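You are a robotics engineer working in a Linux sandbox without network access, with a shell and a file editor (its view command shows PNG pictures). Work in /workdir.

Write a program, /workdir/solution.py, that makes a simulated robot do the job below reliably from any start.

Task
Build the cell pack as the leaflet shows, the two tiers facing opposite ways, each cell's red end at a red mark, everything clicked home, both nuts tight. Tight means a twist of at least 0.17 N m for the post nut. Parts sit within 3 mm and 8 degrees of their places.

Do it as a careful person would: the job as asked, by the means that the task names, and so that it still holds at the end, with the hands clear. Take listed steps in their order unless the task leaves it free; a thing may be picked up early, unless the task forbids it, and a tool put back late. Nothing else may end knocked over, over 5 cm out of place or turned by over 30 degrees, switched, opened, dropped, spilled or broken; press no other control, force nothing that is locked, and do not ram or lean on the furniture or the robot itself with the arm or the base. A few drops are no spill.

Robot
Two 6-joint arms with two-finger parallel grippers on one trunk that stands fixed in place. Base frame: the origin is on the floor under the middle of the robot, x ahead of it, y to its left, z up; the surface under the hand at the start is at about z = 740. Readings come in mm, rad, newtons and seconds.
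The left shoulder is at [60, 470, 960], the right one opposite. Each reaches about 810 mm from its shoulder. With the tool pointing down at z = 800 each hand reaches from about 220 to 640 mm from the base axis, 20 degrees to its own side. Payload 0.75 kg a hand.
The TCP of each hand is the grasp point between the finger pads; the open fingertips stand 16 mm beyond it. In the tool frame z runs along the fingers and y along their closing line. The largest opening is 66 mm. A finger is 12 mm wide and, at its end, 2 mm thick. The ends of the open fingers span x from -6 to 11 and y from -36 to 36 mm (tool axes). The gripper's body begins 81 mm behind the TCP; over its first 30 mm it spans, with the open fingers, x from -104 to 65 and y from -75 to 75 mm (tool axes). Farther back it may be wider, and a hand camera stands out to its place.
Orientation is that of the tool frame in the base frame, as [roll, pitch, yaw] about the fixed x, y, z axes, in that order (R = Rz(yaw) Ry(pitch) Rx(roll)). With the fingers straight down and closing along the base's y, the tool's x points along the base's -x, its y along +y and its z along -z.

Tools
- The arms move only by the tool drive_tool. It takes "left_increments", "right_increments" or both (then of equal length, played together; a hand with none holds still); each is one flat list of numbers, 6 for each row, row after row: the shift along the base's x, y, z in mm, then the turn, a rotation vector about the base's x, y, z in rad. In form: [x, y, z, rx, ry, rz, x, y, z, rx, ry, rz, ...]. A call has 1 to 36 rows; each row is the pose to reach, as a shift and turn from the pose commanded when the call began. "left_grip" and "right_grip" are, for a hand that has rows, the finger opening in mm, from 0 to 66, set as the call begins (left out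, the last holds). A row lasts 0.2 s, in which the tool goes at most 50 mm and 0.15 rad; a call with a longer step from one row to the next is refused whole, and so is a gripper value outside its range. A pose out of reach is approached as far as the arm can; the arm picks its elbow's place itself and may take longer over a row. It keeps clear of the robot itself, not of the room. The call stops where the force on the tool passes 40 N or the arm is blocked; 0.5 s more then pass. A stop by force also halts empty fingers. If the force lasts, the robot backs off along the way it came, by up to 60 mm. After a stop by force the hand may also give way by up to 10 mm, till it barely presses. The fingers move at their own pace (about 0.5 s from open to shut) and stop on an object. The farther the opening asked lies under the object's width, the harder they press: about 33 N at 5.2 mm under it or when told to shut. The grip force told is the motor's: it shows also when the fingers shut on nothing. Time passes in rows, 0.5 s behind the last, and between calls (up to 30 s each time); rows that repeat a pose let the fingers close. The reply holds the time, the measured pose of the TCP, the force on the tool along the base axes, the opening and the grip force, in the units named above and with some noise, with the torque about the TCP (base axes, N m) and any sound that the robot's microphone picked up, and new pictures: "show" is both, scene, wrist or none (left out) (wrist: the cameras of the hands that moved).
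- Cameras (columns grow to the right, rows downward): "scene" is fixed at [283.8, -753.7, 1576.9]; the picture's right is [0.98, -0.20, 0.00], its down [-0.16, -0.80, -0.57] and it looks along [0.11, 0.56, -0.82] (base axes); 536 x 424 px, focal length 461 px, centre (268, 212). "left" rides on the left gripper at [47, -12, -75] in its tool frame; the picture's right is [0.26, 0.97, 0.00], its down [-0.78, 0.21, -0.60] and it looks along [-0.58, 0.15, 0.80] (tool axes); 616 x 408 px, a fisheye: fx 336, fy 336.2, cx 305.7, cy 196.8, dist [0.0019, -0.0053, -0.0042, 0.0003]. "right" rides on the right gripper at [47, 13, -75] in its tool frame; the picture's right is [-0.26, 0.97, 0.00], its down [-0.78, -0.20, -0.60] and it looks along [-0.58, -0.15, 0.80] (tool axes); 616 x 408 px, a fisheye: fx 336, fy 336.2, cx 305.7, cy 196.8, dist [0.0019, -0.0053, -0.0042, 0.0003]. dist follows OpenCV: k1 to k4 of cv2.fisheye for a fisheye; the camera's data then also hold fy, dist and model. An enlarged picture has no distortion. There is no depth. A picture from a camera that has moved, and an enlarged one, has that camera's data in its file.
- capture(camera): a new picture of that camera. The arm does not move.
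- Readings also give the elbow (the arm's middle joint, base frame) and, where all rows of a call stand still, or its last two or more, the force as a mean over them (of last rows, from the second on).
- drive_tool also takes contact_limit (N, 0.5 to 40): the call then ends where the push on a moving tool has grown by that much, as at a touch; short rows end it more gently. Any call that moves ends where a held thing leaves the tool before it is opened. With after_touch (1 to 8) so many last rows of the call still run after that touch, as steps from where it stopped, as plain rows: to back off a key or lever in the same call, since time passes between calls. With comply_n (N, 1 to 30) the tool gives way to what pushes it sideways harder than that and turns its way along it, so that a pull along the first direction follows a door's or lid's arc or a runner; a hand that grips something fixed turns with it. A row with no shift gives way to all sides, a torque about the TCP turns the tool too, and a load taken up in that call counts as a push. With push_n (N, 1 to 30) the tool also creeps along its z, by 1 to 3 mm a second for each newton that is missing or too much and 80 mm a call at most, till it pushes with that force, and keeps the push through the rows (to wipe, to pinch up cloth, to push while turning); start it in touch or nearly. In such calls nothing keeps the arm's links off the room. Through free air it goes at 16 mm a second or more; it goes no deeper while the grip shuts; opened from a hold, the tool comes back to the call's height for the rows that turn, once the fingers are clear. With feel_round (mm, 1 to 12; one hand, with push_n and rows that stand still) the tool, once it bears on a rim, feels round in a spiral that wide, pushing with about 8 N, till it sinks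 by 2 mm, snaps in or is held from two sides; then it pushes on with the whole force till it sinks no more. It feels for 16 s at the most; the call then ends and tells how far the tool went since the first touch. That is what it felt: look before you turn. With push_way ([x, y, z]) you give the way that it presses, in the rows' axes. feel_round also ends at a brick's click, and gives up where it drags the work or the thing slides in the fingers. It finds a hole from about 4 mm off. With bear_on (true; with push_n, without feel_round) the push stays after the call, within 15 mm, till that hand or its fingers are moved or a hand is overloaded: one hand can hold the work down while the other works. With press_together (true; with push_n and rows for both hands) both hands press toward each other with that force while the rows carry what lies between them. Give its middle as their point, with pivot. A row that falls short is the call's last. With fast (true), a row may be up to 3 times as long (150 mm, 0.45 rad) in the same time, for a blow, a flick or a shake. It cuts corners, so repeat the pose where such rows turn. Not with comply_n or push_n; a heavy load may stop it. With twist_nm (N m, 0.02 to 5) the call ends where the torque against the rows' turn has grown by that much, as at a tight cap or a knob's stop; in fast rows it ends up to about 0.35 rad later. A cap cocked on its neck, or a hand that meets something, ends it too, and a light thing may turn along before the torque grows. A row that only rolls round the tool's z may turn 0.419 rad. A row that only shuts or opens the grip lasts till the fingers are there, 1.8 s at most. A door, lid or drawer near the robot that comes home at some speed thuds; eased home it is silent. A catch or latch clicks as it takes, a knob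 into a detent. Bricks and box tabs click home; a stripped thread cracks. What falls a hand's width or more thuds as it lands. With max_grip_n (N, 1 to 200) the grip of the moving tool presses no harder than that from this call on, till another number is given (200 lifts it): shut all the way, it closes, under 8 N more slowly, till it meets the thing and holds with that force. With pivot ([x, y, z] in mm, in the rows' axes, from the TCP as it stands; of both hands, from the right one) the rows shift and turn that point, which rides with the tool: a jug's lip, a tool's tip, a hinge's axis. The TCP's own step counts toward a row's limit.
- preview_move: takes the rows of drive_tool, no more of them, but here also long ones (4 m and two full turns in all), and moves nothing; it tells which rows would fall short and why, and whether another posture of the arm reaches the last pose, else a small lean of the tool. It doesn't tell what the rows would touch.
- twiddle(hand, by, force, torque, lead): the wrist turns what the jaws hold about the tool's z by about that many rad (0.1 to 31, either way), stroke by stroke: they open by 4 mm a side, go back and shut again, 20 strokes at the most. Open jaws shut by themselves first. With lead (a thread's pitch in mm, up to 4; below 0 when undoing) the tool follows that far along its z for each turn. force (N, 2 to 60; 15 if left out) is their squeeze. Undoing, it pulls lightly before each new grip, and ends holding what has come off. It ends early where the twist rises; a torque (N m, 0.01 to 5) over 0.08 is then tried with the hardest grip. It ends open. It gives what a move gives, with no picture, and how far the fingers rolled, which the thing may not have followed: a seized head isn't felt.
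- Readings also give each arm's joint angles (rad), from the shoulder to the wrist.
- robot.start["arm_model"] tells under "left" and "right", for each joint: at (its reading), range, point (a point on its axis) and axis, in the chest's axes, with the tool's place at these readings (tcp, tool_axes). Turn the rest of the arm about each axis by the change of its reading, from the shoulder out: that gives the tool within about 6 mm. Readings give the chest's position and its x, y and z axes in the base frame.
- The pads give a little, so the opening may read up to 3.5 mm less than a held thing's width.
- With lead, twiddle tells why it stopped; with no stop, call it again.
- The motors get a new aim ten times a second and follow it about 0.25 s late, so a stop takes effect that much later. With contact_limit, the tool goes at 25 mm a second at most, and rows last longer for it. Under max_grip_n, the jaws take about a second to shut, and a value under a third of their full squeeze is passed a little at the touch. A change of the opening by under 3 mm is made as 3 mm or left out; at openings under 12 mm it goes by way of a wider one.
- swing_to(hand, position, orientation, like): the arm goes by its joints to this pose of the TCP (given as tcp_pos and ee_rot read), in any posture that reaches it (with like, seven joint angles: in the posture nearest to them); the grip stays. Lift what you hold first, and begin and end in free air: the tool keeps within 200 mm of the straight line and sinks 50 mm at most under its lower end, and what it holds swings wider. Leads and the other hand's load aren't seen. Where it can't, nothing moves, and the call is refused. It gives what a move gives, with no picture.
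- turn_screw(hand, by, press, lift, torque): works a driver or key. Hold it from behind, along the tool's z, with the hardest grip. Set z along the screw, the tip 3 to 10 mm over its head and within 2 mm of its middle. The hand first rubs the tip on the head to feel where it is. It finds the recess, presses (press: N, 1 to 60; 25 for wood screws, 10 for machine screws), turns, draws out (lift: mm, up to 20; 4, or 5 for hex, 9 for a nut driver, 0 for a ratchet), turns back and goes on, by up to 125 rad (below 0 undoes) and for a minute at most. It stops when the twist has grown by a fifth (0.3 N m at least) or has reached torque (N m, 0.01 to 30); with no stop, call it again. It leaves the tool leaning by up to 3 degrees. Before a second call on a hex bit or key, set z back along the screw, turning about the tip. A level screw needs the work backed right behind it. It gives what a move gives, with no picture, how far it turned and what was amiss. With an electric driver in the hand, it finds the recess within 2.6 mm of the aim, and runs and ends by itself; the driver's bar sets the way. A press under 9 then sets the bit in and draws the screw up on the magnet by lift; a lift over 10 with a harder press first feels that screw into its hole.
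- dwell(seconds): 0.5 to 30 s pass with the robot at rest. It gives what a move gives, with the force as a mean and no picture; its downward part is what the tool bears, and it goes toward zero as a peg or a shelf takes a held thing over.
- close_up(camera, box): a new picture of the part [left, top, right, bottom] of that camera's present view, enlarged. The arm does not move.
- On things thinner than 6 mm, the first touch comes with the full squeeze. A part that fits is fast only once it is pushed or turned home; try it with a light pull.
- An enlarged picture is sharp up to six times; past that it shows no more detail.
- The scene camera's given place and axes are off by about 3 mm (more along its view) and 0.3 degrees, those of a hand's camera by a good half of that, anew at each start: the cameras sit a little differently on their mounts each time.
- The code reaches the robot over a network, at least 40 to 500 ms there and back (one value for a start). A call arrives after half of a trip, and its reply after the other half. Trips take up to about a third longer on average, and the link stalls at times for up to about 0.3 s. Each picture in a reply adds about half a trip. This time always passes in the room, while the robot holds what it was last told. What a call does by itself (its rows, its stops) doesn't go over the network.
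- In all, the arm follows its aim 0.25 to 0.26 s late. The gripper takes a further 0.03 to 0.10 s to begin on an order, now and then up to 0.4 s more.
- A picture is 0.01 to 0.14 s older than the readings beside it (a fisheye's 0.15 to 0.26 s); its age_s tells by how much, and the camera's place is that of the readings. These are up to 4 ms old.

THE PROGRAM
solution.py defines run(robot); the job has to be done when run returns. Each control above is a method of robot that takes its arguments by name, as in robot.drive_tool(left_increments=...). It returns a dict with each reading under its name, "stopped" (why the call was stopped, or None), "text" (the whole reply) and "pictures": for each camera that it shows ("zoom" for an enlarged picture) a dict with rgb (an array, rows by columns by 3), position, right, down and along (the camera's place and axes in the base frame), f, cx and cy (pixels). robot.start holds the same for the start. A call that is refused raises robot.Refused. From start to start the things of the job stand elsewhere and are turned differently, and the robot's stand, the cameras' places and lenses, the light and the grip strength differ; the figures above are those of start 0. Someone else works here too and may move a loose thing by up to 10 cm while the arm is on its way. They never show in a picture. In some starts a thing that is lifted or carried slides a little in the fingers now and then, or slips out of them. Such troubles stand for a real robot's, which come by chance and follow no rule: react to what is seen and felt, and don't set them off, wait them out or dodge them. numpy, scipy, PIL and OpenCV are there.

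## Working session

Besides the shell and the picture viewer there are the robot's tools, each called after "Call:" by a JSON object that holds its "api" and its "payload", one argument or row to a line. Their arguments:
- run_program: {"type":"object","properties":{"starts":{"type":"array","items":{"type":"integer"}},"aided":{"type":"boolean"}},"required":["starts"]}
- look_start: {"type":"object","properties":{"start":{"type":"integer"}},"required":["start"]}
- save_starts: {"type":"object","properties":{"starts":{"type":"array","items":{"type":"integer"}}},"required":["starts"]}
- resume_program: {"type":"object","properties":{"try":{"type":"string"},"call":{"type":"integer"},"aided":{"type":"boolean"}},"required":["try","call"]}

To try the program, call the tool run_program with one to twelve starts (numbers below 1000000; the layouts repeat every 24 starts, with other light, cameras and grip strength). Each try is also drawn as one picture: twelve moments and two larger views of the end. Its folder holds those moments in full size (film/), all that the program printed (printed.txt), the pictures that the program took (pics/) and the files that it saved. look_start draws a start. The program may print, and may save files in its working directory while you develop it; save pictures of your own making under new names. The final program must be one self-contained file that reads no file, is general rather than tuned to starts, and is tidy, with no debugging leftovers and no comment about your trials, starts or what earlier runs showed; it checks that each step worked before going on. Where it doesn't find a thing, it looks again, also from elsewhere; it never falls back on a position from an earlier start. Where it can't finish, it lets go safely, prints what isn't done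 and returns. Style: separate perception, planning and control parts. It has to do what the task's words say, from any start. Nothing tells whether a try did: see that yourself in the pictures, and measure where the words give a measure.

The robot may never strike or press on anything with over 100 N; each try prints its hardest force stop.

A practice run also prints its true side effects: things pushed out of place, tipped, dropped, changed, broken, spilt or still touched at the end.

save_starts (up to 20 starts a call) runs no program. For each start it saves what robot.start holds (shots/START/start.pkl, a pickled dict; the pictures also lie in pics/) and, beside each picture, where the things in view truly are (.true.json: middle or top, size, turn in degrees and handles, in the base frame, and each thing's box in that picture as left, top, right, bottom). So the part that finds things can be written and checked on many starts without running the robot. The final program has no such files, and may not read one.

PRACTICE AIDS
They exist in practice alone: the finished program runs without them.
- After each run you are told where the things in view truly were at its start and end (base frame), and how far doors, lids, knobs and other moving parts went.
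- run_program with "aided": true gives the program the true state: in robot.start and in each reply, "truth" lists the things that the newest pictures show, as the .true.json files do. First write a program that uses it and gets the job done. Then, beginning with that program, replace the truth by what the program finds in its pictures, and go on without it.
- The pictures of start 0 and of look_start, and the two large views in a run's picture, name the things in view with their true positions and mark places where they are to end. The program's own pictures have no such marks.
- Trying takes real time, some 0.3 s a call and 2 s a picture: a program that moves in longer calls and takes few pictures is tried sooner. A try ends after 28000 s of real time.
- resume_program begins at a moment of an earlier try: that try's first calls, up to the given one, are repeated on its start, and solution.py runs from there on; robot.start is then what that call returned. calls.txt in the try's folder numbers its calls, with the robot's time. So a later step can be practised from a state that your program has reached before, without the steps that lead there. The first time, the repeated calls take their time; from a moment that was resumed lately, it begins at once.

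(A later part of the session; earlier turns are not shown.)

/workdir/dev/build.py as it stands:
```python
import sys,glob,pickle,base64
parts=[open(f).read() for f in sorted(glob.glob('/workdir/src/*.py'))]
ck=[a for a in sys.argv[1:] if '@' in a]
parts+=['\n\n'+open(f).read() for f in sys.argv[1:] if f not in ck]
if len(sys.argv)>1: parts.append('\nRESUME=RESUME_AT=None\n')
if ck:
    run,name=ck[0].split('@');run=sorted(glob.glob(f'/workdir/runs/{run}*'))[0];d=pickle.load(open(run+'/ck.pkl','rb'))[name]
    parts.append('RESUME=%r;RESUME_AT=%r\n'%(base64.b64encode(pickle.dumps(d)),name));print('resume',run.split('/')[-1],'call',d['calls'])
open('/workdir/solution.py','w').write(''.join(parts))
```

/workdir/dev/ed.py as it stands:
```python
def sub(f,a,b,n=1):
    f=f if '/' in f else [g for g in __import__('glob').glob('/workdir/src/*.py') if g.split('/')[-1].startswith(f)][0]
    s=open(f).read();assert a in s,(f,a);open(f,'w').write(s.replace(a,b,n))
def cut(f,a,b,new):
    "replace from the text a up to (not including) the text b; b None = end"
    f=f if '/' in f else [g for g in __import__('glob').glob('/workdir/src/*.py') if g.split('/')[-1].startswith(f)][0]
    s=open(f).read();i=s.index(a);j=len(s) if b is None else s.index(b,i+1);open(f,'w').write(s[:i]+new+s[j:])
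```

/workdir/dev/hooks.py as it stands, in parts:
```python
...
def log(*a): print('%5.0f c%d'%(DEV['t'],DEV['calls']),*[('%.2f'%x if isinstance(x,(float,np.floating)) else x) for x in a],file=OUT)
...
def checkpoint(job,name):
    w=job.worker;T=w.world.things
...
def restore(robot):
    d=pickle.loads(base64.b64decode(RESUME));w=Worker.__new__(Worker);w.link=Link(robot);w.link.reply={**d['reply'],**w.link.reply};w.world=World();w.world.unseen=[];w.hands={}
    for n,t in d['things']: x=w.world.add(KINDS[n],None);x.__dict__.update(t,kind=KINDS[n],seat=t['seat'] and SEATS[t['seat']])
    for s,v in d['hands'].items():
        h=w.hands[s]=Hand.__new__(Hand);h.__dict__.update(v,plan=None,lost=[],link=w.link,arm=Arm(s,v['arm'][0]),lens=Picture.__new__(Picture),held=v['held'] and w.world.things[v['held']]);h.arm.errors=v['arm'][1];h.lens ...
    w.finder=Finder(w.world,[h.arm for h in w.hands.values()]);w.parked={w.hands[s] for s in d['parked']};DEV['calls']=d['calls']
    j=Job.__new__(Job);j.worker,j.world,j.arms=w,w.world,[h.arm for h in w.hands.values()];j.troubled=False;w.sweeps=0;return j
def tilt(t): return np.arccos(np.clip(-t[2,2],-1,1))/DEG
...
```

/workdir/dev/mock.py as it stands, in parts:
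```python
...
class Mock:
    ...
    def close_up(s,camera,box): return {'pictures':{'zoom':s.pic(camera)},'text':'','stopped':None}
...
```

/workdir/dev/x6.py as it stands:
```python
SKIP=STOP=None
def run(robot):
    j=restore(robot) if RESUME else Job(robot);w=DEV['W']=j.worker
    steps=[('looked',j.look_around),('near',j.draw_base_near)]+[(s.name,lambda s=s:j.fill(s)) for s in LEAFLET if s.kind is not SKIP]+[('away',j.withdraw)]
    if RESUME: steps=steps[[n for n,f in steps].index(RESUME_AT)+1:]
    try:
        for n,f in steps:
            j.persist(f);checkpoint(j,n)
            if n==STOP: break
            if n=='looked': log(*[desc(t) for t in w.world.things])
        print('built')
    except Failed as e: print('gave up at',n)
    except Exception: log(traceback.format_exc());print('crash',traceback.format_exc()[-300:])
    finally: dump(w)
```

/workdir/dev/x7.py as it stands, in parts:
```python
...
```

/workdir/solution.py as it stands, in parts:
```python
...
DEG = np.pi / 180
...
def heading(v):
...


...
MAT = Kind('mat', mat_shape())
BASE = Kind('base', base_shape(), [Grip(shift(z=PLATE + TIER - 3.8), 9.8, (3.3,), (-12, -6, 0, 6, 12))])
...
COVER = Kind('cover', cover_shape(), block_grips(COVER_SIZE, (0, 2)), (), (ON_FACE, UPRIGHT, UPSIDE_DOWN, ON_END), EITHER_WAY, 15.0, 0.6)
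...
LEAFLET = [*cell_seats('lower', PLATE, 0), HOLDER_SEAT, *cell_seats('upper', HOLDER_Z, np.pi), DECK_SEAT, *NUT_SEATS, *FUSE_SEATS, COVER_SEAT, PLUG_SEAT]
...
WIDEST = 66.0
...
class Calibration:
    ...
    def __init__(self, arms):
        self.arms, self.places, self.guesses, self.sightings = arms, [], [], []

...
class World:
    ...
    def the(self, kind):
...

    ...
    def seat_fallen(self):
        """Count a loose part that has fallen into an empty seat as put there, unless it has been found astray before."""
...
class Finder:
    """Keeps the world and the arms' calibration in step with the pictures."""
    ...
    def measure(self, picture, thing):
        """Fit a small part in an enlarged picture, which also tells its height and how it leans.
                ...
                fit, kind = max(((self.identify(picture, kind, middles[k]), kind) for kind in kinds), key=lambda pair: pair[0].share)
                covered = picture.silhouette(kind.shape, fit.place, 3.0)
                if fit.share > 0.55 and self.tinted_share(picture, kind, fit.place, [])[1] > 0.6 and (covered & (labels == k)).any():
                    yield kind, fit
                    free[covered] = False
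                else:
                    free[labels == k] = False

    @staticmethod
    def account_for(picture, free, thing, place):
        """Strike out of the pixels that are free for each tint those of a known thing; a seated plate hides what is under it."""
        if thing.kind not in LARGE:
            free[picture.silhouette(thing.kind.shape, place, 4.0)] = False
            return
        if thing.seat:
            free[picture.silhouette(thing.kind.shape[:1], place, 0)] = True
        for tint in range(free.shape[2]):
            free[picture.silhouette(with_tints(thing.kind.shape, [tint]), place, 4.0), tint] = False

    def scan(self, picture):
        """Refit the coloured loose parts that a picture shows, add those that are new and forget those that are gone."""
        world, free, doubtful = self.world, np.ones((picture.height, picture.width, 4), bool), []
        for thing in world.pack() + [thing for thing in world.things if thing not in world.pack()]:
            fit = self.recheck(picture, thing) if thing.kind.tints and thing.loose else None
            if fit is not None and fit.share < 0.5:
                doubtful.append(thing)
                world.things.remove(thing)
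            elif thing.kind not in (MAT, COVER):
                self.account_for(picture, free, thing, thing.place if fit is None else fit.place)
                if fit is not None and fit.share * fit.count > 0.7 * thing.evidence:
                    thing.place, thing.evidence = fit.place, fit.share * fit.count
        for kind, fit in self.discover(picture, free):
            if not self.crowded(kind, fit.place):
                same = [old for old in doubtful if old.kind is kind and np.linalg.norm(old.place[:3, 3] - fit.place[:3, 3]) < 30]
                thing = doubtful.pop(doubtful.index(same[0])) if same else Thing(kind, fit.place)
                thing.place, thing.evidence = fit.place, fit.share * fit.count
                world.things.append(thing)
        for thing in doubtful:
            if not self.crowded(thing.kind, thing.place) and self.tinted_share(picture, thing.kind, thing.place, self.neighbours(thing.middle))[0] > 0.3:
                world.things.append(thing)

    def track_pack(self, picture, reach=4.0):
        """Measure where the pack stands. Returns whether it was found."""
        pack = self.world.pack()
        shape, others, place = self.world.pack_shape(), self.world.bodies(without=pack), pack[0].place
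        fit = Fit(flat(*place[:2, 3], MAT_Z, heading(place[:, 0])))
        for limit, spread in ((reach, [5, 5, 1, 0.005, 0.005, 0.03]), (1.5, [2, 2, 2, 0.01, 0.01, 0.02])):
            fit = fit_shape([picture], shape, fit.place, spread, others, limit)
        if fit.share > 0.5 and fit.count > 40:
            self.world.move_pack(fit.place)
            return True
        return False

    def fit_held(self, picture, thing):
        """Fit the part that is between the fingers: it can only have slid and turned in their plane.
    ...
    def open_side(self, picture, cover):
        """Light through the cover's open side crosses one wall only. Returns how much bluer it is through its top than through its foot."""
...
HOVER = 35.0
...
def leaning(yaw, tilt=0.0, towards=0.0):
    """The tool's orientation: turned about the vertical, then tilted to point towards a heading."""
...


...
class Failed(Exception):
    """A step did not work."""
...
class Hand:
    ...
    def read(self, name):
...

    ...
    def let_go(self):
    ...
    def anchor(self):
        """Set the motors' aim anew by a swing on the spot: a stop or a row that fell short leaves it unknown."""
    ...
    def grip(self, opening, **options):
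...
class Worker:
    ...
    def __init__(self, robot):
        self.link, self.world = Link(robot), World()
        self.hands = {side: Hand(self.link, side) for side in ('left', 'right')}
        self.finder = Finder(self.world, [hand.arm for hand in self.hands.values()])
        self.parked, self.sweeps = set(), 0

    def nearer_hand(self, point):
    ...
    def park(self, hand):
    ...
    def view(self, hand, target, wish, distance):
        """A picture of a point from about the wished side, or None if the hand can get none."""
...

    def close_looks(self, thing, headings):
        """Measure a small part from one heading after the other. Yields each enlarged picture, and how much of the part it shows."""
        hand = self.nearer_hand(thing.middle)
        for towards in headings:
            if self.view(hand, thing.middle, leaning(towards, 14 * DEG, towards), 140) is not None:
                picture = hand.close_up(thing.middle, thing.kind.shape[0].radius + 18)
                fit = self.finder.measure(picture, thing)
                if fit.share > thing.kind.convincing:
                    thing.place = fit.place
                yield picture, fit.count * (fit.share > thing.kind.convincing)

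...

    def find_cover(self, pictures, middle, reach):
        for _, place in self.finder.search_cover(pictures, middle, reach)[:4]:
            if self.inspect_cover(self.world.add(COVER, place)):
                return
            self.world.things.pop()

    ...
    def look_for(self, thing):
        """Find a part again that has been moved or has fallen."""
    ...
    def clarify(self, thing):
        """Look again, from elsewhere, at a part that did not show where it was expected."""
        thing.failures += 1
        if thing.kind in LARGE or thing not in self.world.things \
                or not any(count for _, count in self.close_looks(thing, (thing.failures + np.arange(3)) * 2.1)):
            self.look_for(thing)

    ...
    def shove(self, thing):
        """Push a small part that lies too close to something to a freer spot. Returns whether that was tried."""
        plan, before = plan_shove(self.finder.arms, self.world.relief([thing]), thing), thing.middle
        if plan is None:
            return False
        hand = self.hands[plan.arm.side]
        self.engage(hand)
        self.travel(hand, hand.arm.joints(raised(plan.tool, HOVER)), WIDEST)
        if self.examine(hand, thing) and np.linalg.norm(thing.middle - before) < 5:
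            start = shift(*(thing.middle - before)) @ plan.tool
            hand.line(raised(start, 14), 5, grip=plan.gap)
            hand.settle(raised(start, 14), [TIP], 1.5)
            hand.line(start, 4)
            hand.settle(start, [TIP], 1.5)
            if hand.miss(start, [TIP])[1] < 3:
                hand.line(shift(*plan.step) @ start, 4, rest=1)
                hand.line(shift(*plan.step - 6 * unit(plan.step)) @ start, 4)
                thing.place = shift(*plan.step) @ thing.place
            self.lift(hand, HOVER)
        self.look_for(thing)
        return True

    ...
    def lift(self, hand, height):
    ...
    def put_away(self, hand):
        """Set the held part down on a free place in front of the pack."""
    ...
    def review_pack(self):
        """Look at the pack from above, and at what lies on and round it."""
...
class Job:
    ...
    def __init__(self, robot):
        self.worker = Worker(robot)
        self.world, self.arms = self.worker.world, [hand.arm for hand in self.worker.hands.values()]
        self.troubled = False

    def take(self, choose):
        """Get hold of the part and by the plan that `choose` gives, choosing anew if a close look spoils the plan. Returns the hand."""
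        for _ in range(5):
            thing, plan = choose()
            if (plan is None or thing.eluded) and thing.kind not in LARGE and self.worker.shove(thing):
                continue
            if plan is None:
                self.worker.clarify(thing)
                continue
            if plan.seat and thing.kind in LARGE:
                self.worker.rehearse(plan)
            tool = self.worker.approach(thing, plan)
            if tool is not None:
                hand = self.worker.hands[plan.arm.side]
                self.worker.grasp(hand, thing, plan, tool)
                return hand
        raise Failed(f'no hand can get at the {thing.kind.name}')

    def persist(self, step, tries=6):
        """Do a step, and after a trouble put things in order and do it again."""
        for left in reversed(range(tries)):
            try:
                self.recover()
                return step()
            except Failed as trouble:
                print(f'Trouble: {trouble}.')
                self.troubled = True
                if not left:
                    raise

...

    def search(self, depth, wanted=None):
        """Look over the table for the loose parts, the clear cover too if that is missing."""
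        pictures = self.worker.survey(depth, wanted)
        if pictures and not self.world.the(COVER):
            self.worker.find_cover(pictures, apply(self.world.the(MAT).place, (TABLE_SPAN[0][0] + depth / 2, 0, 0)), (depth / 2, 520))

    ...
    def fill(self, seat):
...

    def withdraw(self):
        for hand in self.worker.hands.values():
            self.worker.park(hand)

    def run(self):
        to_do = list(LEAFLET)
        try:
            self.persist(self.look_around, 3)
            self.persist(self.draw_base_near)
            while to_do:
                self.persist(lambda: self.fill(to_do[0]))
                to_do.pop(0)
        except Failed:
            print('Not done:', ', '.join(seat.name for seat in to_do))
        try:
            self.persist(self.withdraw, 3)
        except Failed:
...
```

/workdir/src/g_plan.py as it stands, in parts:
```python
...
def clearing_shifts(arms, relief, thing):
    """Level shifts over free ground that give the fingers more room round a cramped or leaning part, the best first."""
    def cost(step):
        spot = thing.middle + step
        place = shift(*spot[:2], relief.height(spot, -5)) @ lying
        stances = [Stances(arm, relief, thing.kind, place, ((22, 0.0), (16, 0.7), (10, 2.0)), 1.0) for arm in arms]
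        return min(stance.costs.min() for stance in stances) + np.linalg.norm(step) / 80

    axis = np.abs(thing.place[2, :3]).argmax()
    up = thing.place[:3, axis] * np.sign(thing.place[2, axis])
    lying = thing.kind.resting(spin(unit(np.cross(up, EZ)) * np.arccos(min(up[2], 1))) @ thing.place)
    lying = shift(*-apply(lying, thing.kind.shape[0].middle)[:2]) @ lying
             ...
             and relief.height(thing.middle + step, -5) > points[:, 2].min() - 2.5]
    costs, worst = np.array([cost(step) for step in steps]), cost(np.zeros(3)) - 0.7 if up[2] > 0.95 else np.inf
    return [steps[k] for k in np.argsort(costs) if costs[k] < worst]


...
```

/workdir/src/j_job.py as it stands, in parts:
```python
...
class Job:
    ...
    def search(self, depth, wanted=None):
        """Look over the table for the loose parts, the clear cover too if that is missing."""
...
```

```bash
cd /workdir; python3 - <<'E'
exec(open('/workdir/dev/ed.py').read())
sub('i',"""        self.finder = Finder(self.world, [hand.arm for hand in self.hands.values()])
""","""        self.arms = [hand.arm for hand in self.hands.values()]
        self.finder = Finder(self.world, self.arms)
""")
sub('i',"self.finder.arms","self.arms")
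sub('j',"self.worker.world, [hand.arm for hand in self.worker.hands.values()]","self.worker.world, self.worker.arms")
sub('/workdir/dev/hooks.py',"w.finder=Finder(w.world,[h.arm for h in w.hands.values()]);","w.arms=[h.arm for h in w.hands.values()];w.finder=Finder(w.world,w.arms);")
E
python3 dev/build.py dev/hooks.py dev/x7.py; sed -i 's/cost(np.zeros(3)) - 0.7 if up\[2\] > 0.95 else np.inf/np.inf/' solution.py
```

```text
(no output)
```

Call:
{"api": "run_program", "payload": {
  "starts": [53,48]
}}

```text
start 53: the program ran to its end; ended at 701 s after 312 calls; force stops 0; side effects: none; picture: runs/049_start53/film.png
truly, at the start (base frame, mm): pack base middle [528.0, -57.0, 782.0], turned -89.0 degrees; upper cell holder middle [526.0, 213.0, 761.0], turned 91.0 degrees; fuse deck middle [536.0, -327.0, 767.0], turned -89.0 degrees; lithium cell middle [378.0, 115.0, 759.0], turned -89.0 degrees; lithium cell middle [452.0, 124.0, 759.0], turned 172.0 degrees; lithium cell middle [377.0, 191.0, 759.0], turned 91.0 degrees; lithium cell middle [376.0, 229.0, 759.0], turned -89.0 degrees; lithium cell middle [389.0, 398.0, 749.0], turned 90.0 degrees; lithium cell middle [375.0, 305.0, 759.0], turned 91.0 degrees; lithium cell middle [326.0, -215.0, 759.0], turned -123.0 degrees; lithium cell middle [385.0, -272.0, 759.0], turned -89.0 degrees; lithium cell middle [309.0, -331.0, 755.0], turned -119.0 degrees; lithium cell middle [261.0, -362.0, 749.0], turned -35.0 degrees; lithium cell middle [387.0, -386.0, 759.0], turned 91.0 degrees; lithium cell middle [459.0, -416.0, 759.0], turned 157.0 degrees; post nut middle [352.0, -112.0, 758.0], turned -77.0 degrees
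truly, at the end (base frame, mm): pack base middle [453.0, -29.0, 782.0], turned -88.0 degrees; upper cell holder middle [526.0, 213.0, 761.0], turned 91.0 degrees; fuse deck middle [536.0, -327.0, 767.0], turned -89.0 degrees; lithium cell middle [378.0, 115.0, 759.0], turned -89.0 degrees; lithium cell middle [448.0, 168.0, 759.0], turned 179.0 degrees; lithium cell middle [377.0, 191.0, 759.0], turned 91.0 degrees; lithium cell middle [376.0, 229.0, 759.0], turned -89.0 degrees; lithium cell middle [389.0, 398.0, 749.0], turned 90.0 degrees; lithium cell middle [375.0, 305.0, 759.0], turned 91.0 degrees; lithium cell middle [325.0, -215.0, 759.0], turned -123.0 degrees; lithium cell middle [309.0, -331.0, 755.0], turned -119.0 degrees; lithium cell middle [261.0, -362.0, 749.0], turned -35.0 degrees; lithium cell middle [387.0, -386.0, 759.0], turned 91.0 degrees; lithium cell middle [459.0, -416.0, 759.0], turned 157.0 degrees; post nut middle [352.0, -112.0, 758.0], turned -77.0 degrees; post nut middle [412.0, -190.0, 758.0], turned 124.0 degrees
done

start 48: the program ran to its end; ended at 678 s after 328 calls; force stops 0; side effects: none; picture: runs/049_start48/film.png
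truly, at the start (base frame, mm): pack base middle [520.0, -122.0, 782.0], turned -91.0 degrees; upper cell holder middle [527.0, 148.0, 761.0], turned 89.0 degrees; fuse deck middle [519.0, -392.0, 767.0], turned -91.0 degrees; lithium cell middle [333.0, 23.0, 759.0], turned 10.0 degrees; lithium cell middle [442.0, 91.0, 759.0], turned 15.0 degrees; lithium cell middle [377.0, 132.0, 759.0], turned 89.0 degrees; lithium cell middle [266.0, 127.0, 749.0], turned 0.0 degrees; lithium cell middle [334.0, 272.0, 759.0], turned 149.0 degrees; lithium cell middle [427.0, 278.0, 759.0], turned -144.0 degrees; lithium cell middle [308.0, -295.0, 759.0], turned -87.0 degrees; lithium cell middle [370.0, -332.0, 759.0], turned -91.0 degrees; lithium cell middle [255.0, -393.0, 749.0], turned 32.0 degrees; lithium cell middle [369.0, -408.0, 759.0], turned -91.0 degrees; lithium cell middle [441.0, -463.0, 759.0], turned 166.0 degrees; lithium cell middle [291.0, -506.0, 749.0], turned 177.0 degrees; post nut middle [401.0, -210.0, 758.0], turned 174.0 degrees
truly, at the end (base frame, mm): pack base middle [479.0, 3.0, 782.0], turned -91.0 degrees; upper cell holder middle [557.0, 405.0, 751.0], turned 89.0 degrees; fuse deck middle [519.0, -392.0, 767.0], turned -91.0 degrees; lithium cell middle [333.0, 23.0, 759.0], turned 10.0 degrees; lithium cell middle [447.0, 191.0, 759.0], turned 0.0 degrees; lithium cell middle [377.0, 132.0, 759.0], turned 89.0 degrees; lithium cell middle [266.0, 127.0, 749.0], turned 0.0 degrees; lithium cell middle [334.0, 272.0, 759.0], turned 149.0 degrees; lithium cell middle [427.0, 278.0, 759.0], turned -144.0 degrees; lithium cell middle [308.0, -295.0, 759.0], turned -87.0 degrees; lithium cell middle [370.0, -332.0, 759.0], turned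 -91.0 degrees; lithium cell middle [255.0, -393.0, 749.0], turned 32.0 degrees; lithium cell middle [369.0, -408.0, 759.0], turned -91.0 degrees; lithium cell middle [441.0, -463.0, 759.0], turned 166.0 degrees; lithium cell middle [291.0, -506.0, 749.0], turned 177.0 degrees; post nut middle [401.0, -210.0, 758.0], turned 174.0 degrees
done
```

```bash
cd /workdir; for s in 53 48; do sed -n '/checkpoint near/,$p' runs/049_start$s/log.txt | grep -v unsteady | sed 's/  */ /g' | cut -c1-130; done
```

```text
 417 c199 == checkpoint near
 433 c205 measure yellow fuse 0.91 241 [ 2.44 -0.27 3.92 -0.51 -0.8 0.08]
 433 c205 !! shove r [-12.02 12.02 0. ] gap 9.00 tilt0 [321.41 -12.42 752.08]
 451 c211 measure yellow fuse 0.91 263 [-0.17 0.33 -0.16 0.21 -0.16 -0.05]
 454 c212 line miss [-0.69 -0.09 -0.61 -0.15 0.1 0.08] [-7.8, -13.6, 3.5]
 456 c213 line miss [ 0.26 -0.38 -0.98 -0.22 -0.06 0.24] [-0.8, 0.2, 3.5]
 458 c214 line miss [ 0.06 -0.7 0.01 -0.14 0.09 0.08] [-7.8, -14.7, 3.2]
 460 c215 line miss [-0.49 0.68 1.43 -0.04 0.04 0.06] [8.5, 16.9, -5.6]
 461 c216 line miss [ 0.58 0.27 1.34 -0.07 0.04 -0.06] [1.2, 1.5, -7.4]
 462 c217 !! look_for yell(290 20 749 y-22 e57)
 490 c228 !! shoved yell(302 7 749 y-22 e44) True yell(299 11 745 y-23 e32)
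 503 c234 measure green fuse 0.97 284 [ 5.77 -22.08 6.72 -58.94 -23.94 164.84]
 503 c234 !! shove r [ -0. -17. 0.] gap 10.00 tilt0 [351.45 -16.9 768.5 ]
 513 c238 measure green fuse 1.00 263 [ 0.23 0.47 1.09 -0.1 -0.69 0.63]
 516 c239 line miss [ 0.16 -0.63 -0.92 0.1 -0.02 0.24] [1.7, 2.8, 3.7]
 518 c240 line miss [ 0.42 1.19 0.98 0.33 -0.2 -0.16] [0.6, 0.5, 3.6]
 520 c241 line miss [ 0.69 0.03 1.02 0.05 -0.02 -0.09] [10.0, 15.4, -5.2]
 522 c242 line miss [-0.34 -0.34 -0.36 -0.08 -0.13 -0.12] [-7.5, -14.0, 2.0]
 523 c243 line miss [-0.33 0.43 0.72 0.04 0.16 -0.05] [-0.5, -1.4, -7.1]
 524 c244 !! look_for gree(351 -56 763 y-164 e56)
 551 c254 !! shoved gree(351 -39 762 y-164 e27) True gree(355 -48 755 y176 e18)
 560 c258 measure cover 0.87 156 [ 0.02 0. 2.54 0.18 0.32 -0.72]
 560 c258 !! shove r [17. 0. 0.] gap 24.00 tilt0 [272.29 -72.96 776.16]
 582 c262 measure cover 0.70 116 [ 0.42 0.46 -2.63 2.05 2.71 0.82]
 586 c263 line miss [ 0.07 -0.58 -0.76 -0.09 0.13 0.09] [0.1, 0.2, 4.4]
 587 c264 line miss [-0.19 -0.51 -1.02 -0.1 0.18 0.07] [0.5, -0.3, 4.1]
 589 c265 line miss [-1.17 0.29 -0.02 0.06 0.05 0.15] [-7.8, -8.9, 2.6]
 591 c266 line miss [ 0.78 0.34 0.76 0.12 -0.01 0.19] [7.7, 12.8, -5.0]
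 592 c267 line miss [-0.12 0.01 -0.5 0.17 -0.07 0.01] [0.3, -0.9, -7.1]
 593 c268 !! look_for cove(311 -73 759 y90 e0)
 615 c277 covers ['0.47(308 -70 760)', '0.27(307 -90 780)', '0.24(317 -72 760)', '0.21(316 -72 750)']
 627 c281 measure cover 0.84 148 [-1.34 -0.43 0.91 0.14 1.53 0.28]
 627 c281 open side 0.07
 635 c285 measure cover 0.79 124 [ 0.83 -0.15 -1.7 -3.05 -4.04 2.69]
 635 c285 open side 0.17
 635 c285 !! shoved cove(293 -73 762 y89 e0) True cove(307 -70 759 y93 e0)
 649 c291 measure plug 0.85 170 [-0.29 -0.34 0.24 1.34 -0.7 -0.47]
 649 c291 !! shove l [17. 0. 0.] gap 5.00 tilt0 [270.59 73.41 744.86]
 661 c295 measure plug 0.82 140 [ 1.87 0.75 -4.78 -1.3 -6.78 -0.94]
 665 c296 line miss [-0.8 -0.39 -0.5 0. 0.04 0.01] [0.3, -4.1, 4.8]
 666 c297 line miss [-0.21 -0.04 -0.37 0.02 0.06 -0.04] [0.9, -3.0, 4.7]
 669 c298 line miss [-8.02 -0.89 -1.65 0.7 0.82 -0.37] [-11.9, 8.6, 4.5]
 670 c299 line miss [-1.72 -0.57 0.37 0.05 0.33 -0.21] [4.1, -11.2, -7.4]
 672 c300 line miss [ 0.88 -0.01 0.72 -0.11 -0.19 0.07] [-0.4, 0.5, -6.6]
 672 c301 !! look_for plug(317 74 743 y89 e36)
 695 c310 !! shoved plug(298 73 746 y90 e24) True plug(308 73 745 y92 e21)
 406 c201 == checkpoint near
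 416 c205 measure yellow fuse 0.82 253 [ 0.22 -0.29 0.39 -0.47 -1.38 -1.16]
 416 c205 !! shove r [17. 0. 0.] gap 10.00 tilt0 [ 415.89 -303.35 753.3 ]
 425 c209 measure yellow fuse 0.73 252 [-0.22 0.13 0.1 1.42 0.23 0.47]
 429 c210 line miss [-0.68 0.02 -1.04 -0.11 0.17 0.13] [2.1, 0.4, 3.6]
 431 c211 line miss [-0.57 -0.07 -0.93 -0.07 0.13 0.35] [2.4, 1.6, 3.8]
 433 c212 line miss [-1.09 -0.18 -0.96 -0.25 0.54 0.2 ] [-10.6, -3.9, 2.1]
 434 c213 line miss [ 1.68 -0.05 1.7 0.1 -0.23 -0.01] [12.3, 4.4, -6.1]
 436 c214 line miss [-0.76 0.03 0.28 -0.04 0.14 -0.07] [-1.8, -0.6, -7.3]
 437 c215 !! look_for yell(465 -303 755 y109 e66)
 458 c224 !! shoved yell(448 -303 755 y108 e36) True yell(462 -306 754 y99 e36)
 464 c228 measure green fuse 0.81 228 [ 1.26 4.01 1.05 11.33 -16.35 15.46]
 464 c228 !! shove r [-12.02 12.02 0. ] gap 9.00 tilt0 [321.31 -83.8 752.77]
 478 c232 measure green fuse 0.75 277 [-0.11 -0.21 0.15 0.48 0.39 -0.39]
 482 c233 line miss [ 0.48 0.22 0.27 -0.17 0.05 0.31] [3.0, 3.3, 3.9]
 484 c234 line miss [ 0.39 -0.17 -0.19 -0.2 -0.02 -0.19] [2.9, 3.7, 4.0]
 486 c235 line miss [-0.71 -1.28 -1.76 -0.43 0.15 -0.18] [-6.0, -11.2, 3.4]
 487 c236 line miss [ 0.62 1.73 1.59 0.2 -0.29 -0.24] [7.5, 12.8, -5.4]
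 489 c237 line miss [ 0.49 -0.09 1.35 0.07 -0.23 -0.04] [0.1, -0.4, -7.1]
 490 c238 !! look_for gree(287 -50 749 y-136 e57)
 507 c247 !! shoved gree(300 -62 749 y-135 e9) True gree(291 -55 744 y-139 e28)
 514 c251 measure cover 0.55 121 [-2.74 0.78 6.06 -0.43 9.45 -0.51]
 514 c251 !! shove r [ 0. 17. 0.] gap 16.00 tilt0 [384.54 -64.86 766.12]
 524 c255 measure cover 0.78 131 [ 0.12 0.36 -2.22 2.85 -1.04 0.5 ]
 527 c256 line miss [ 0.56 -0.35 -0.07 0.08 -0.21 -0.17] [2.8, 3.0, 3.1]
 529 c257 line miss [-0.76 -1.05 -1.3 -0.44 0.2 -0.1 ] [-6.0, -7.1, 2.2]
 531 c258 line miss [ 0.74 -2.38 0.88 -0.41 -0.11 -0.33] [-11.0, -15.7, 5.2]
 532 c259 line miss [ 0.17 1.66 2.16 -0.08 -0.22 -0.09] [11.9, 14.8, -5.3]
 534 c260 line miss [ 0.12 -0.02 0.93 0.1 0.03 0.04] [-1.7, -2.2, -6.6]
 534 c261 !! look_for cove(385 5 759 y-99 e0)
 560 c273 covers ['0.43(386 -1 760)', '0.33(385 -1 770)', '0.27(386 14 790)', '0.15(379 -46 790)']
 579 c279 measure cover 0.76 188 [-1.5 -0.06 0.89 0.15 0.82 -2.16]
 579 c279 open side 0.02
 588 c284 measure cover 0.52 99 [-0.31 0.25 0.19 7.2 0.97 0.78]
 598 c289 measure cover 0.84 204 [ 0.52 -0.05 1.3 0.83 -1.78 -0.29]
 598 c289 open side 0.01
 607 c294 measure cover 0.63 53 [-16.23 -0.05 -3.61 -1.23 60.69 -4.71]
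 615 c299 measure cover 0.42 77 [ 1.67 0.01 0.06 0.04 -1.03 -2.46]
 623 c303 measure cover 0.48 85 [ 0.88 0.8 0.25 3.05 -0.64 2.01]
 623 c303 !! shoved cove(385 -12 761 y-100 e0) True cove(379 2 776 y-97 e0)
 630 c307 measure plug 0.94 163 [ 0.33 -0.24 0.11 0.65 -0.19 0.65]
 630 c307 !! shove r [17. 0. 0.] gap 5.00 tilt0 [ 328.97 -180.79 755.61]
 642 c311 measure plug 0.96 185 [ 0.35 0.12 -0.37 -1.03 -0.26 -0.26]
 644 c312 line miss [-0.34 -0.17 -1.15 -0.23 0.2 0.19] [1.6, 2.8, 3.9]
 646 c313 line miss [-0.6 -0.57 -1.47 -0.06 0.04 -0.12] [-1.2, -1.8, 3.3]
 648 c314 line miss [-3.05 0.86 0.25 -0.12 0.44 0.19] [-10.6, -6.8, 5.6]
 649 c315 line miss [ 1.25 0.89 1.88 0.06 -0.07 0.12] [9.3, 8.4, -5.5]
 650 c316 line miss [-0.3 -0.49 0.4 -0.03 0.05 -0.05] [-1.8, -1.5, -6.8]
 651 c317 !! look_for plug(366 -180 756 y-89 e40)
 673 c326 !! shoved plug(349 -181 757 y-89 e45) True plug(361 -180 755 y-90 e17)
```

```bash
cd /workdir; python3 - <<'E'
import glob,re,numpy as np,collections
rows=collections.defaultdict(list)
for run in sorted(glob.glob('runs/04[35679]_start*')):
    for l in open(run+'/log.txt'):
        m=re.search(r'measure (\w+)[a-z ]* ([\d.]+) (\d+) \[(.*)\]',l)
        if m:
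            v=np.array(m.group(4).split(),float);s,c=float(m.group(2)),int(m.group(3));rows[m.group(1)].append(c)
            if c<100 and s>.45: print(run[5:],m.group(1),s,c,v.round(0))
for k,v in rows.items(): print(k,len(v),np.percentile(v,[1,5,50]).round())
E
grep -n "def measure" -A26 src/f_find.py
```

```text
043_start11 cover 0.74 74 [-8. -0.  2. -1. 22. -1.]
043_start12 cover 0.93 60 [ 1.  1. -1. -1. -1. -0.]
043_start12 cover 0.75 98 [-1.  0. -1.  4.  0. -1.]
043_start12 cover 0.89 74 [ 1.  1. -0. -0. -2.  2.]
043_start21 cover 0.91 94 [-1. -2. -1.  0. -0.  0.]
045_start26 cover 0.8 85 [-0.  1.  2. -3.  1.  1.]
045_start27 cover 0.55 91 [10. -0. 17. 11. 22. -3.]
045_start27 cover 0.88 82 [ 3.  3.  2. -0. -0.  1.]
045_start30 cover 0.99 73 [ 2.  1.  1.  1.  0. -0.]
045_start31 cover 0.96 80 [-0.  1.  1.  1.  0. -1.]
045_start40 cover 0.97 46 [-0.  1.  1. -1. -1. -1.]
045_start40 cover 0.7 75 [  6.  -1.   1.   2. -18.   0.]
045_start40 cover 0.74 75 [-2. -3.  0.  1.  2.  1.]
045_start40 cover 0.74 53 [ 1. -0.  0.  1.  2.  0.]
045_start40 cover 0.79 56 [ 0.  0.  0.  1.  1. -0.]
045_start40 cover 0.85 60 [ 1.  0.  0.  1.  2. -0.]
046_start29 cover 0.9 63 [-3. -1.  2.  2. -1.  0.]
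046_start29 cover 0.81 96 [-0. -2.  1.  3. -3. -3.]
047_start51 cover 0.91 88 [-1. -1. -3. -2.  0. -0.]
047_start53 cover 0.74 92 [ 1.  2. -1.  1. -2.  1.]
047_start53 cover 0.72 92 [-1.  4. -2.  4.  1.  0.]
047_start56 cover 0.91 96 [-1. -1.  0.  0. -0.  0.]
047_start58 cover 0.88 94 [-2.  0.  0.  0.  1.  1.]
047_start58 cover 0.56 90 [ 0. -0.  3.  1.  0. -1.]
047_start61 cover 1.0 68 [-1.  1.  1.  0. -1. -1.]
047_start63 cover 0.88 76 [-2. -1.  2. -0.  1.  1.]
047_start63 cover 0.79 74 [-1.  1. -1. -5. -3. -1.]
049_start48 cover 0.52 99 [-0.  0.  0.  7.  1.  1.]
049_start48 cover 0.63 53 [-16.  -0.  -4.  -1.  61.  -5.]
049_start48 cover 0.48 85 [ 1.  1.  0.  3. -1.  2.]
cover 278 [ 53.  75. 154.]
cell 402 [138. 151. 224.]
nut 121 [ 22. 123. 168.]
yellow 64 [153. 162. 231.]
green 132 [ 76. 152. 247.]
plug 96 [128. 144. 183.]
91:    def measure(self, picture, thing):
92-        """Fit a small part in an enlarged picture, which also tells its height and how it leans.
93-
94-        A fuse's blades show faintly, so of its poses the one counts that explains the most edges, not the one that hides them.
95-        """
96-        def fitted(place):
97-            for reach in (4, 1.5):
98-                fit = self.refit(picture, kind, self.grounded(picture, kind, place), [thing], reach, 4)
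99-                place = fit.place
100-            return fit
101-
102-        def variants(place, steps):
103-            middle = apply(place, kind.shape[0].middle)
104-            return [shift(*middle + step[:3]) @ spin(step[3:]) @ shift(*-middle) @ place for step in steps]
105-
106-        def best_of(places):
107-            return max(map(fitted, places), key=lambda fit: fit.share * (fit.count if bladed else 1))
108-
109-        kind, sight, bladed = thing.kind, thing.middle - picture.camera[:3, 3], thing.kind in FUSES
110-        steps = np.vstack([np.r_[sight * 8 / sight[2], 0, 0, 0], np.eye(6)[3:] * 0.45])
111-        best = fitted(thing.place)
112-        if bladed or (best.share < kind.convincing + 0.1 and kind.tints):
113-            best = best_of([best.place, self.identify(picture, kind, picture.pixels(thing.middle), [thing]).place])
114-        for _ in range(3):
115-            if bladed:
116-                best = best_of([best.place] + variants(best.place, [np.r_[0, 0, 0, np.pi * best.place[:3, 0]]]))
117-            if best.share > kind.convincing + 0.1:
```

```bash
cd /workdir; python3 - <<'E'
exec(open('/workdir/dev/ed.py').read())
cut('i',"    def close_looks(","    def find_cover(",'''    def close_looks(self, thing, headings, edges=0):
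        """Measure a small part from one heading after the other.

        Yields each enlarged picture in which it shows with more than so many points of its edges, and None for the others.
        """
        hand = self.nearer_hand(thing.middle)
        for towards in headings:
            if self.view(hand, thing.middle, leaning(towards, 14 * DEG, towards), 140) is not None:
                picture = hand.close_up(thing.middle, thing.kind.shape[0].radius + 18)
                fit = self.finder.measure(picture, thing)
                shows = fit.share > thing.kind.convincing and fit.count > edges
                if shows:
                    thing.place = fit.place
                yield picture if shows else None

    def inspect_cover(self, cover):
        """Look at the cover from several sides to tell which is the open one. Returns whether it is there."""
        across, votes, misses = heading(cover.place[:, 0 if abs(cover.place[2, 2]) > 0.7 else 2]), [], 0
        for picture in self.close_looks(cover, across + np.array([0, 180, 35, -145, -35, 145]) * DEG, 95):
            if picture is None:
                misses += 1
            else:
                votes.append(self.finder.open_side(picture, cover))
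            if misses > len(votes) + 2 or (len(votes) in (2, 4) and abs(sum(votes)) > 0.1):
                break
        if sum(votes) < 0:
            cover.place = cover.place @ COVER.overturned
        return len(votes) > 1

''')
sub('i',"not any(count for _, count in self.close_looks(thing, (thing.failures + np.arange(3)) * 2.1))","not any(self.close_looks(thing, (thing.failures + np.arange(3)) * 2.1))")
sub('j',"        self.troubled = False\n\n    def take","\n    def take")
cut('j',"    def persist(","    def search(",'''    @staticmethod
    def persist(step, mend, tries):
        """Do a step, and after a trouble `mend` things and do it again. Returns whether it got done."""
        for attempt in range(tries):
            try:
                if attempt:
                    mend()
                step()
                return True
            except (Failed, np.linalg.LinAlgError) as trouble:
                print(f'Trouble: {trouble}.')
        return False

    def free_hands(self):
        """Raise the hand that is at work and empty it: what it still holds goes to a free place."""
        for hand in self.worker.hands.values():
            if hand in self.worker.parked:
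                continue
            hand.anchor()
            if hand.held and hand.held.kind is not BASE:
                self.worker.put_away(hand)
                continue
            if hand.held:
                hand.let_go()
            if hand.gap > hand.opening + 3:
                hand.grip(min(hand.gap + 12, WIDEST))
            self.worker.lift(hand, HOVER)

    def recover(self):
        """After a trouble: empty the hands, and find the pack and whatever has fallen."""
        self.free_hands()
        if self.world.the(MAT):
            self.worker.review_pack()
        for hand in self.worker.hands.values():
            while hand.lost:
                self.worker.look_for(hand.lost.pop())
                self.world.seat_fallen()

''')
cut('j',"    def withdraw(","def run(robot)",'''    def withdraw(self):
        self.free_hands()
        for hand in self.worker.hands.values():
            self.worker.park(hand)

    def run(self):
        to_do = list(LEAFLET)
        if self.persist(self.look_around, self.recover, 3) and self.persist(self.draw_base_near, self.recover, 6):
            while to_do and self.persist(lambda: self.fill(to_do[0]), self.recover, 6):
                to_do.pop(0)
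        print('Not done: ' + ', '.join(seat.name for seat in to_do) if to_do else 'The pack is built.')
        if not self.persist(self.withdraw, self.free_hands, 4):
            print('Not done: taking the hands away')


''')
sub('/workdir/dev/hooks.py',"j.troubled=False;","")
sub('/workdir/dev/x6.py',"j.persist(f);checkpoint(j,n)","""if not j.persist(f,j.recover,6): j.persist(j.withdraw,j.free_hands,4);raise Failed(n)
            checkpoint(j,n)""")
E
grep -n "__len__\|__bool__" src/*.py; python3 dev/build.py; python3 dev/mock.py 2>&1 | tail -12; python3 dev/build.py dev/hooks.py dev/x6.py; python3 -c "import ast;ast.parse(open('solution.py').read())"
```

```text
Trouble: the fuse deck is not to be seen.
Trouble: the fuse deck is not to be seen.
Trouble: the fuse deck is not to be seen.
Not done: lower cell 6, lower cell 5, lower cell 1, lower cell 2, lower cell 3, lower cell 4, upper holder, upper cell 6, upper cell 5, upper cell 1, upper cell 2, upper cell 3, upper cell 4, fuse deck, left nut, right nut, yellow fuse, green fuse, cover, plug
mock ok 53 95.30000000000001
```

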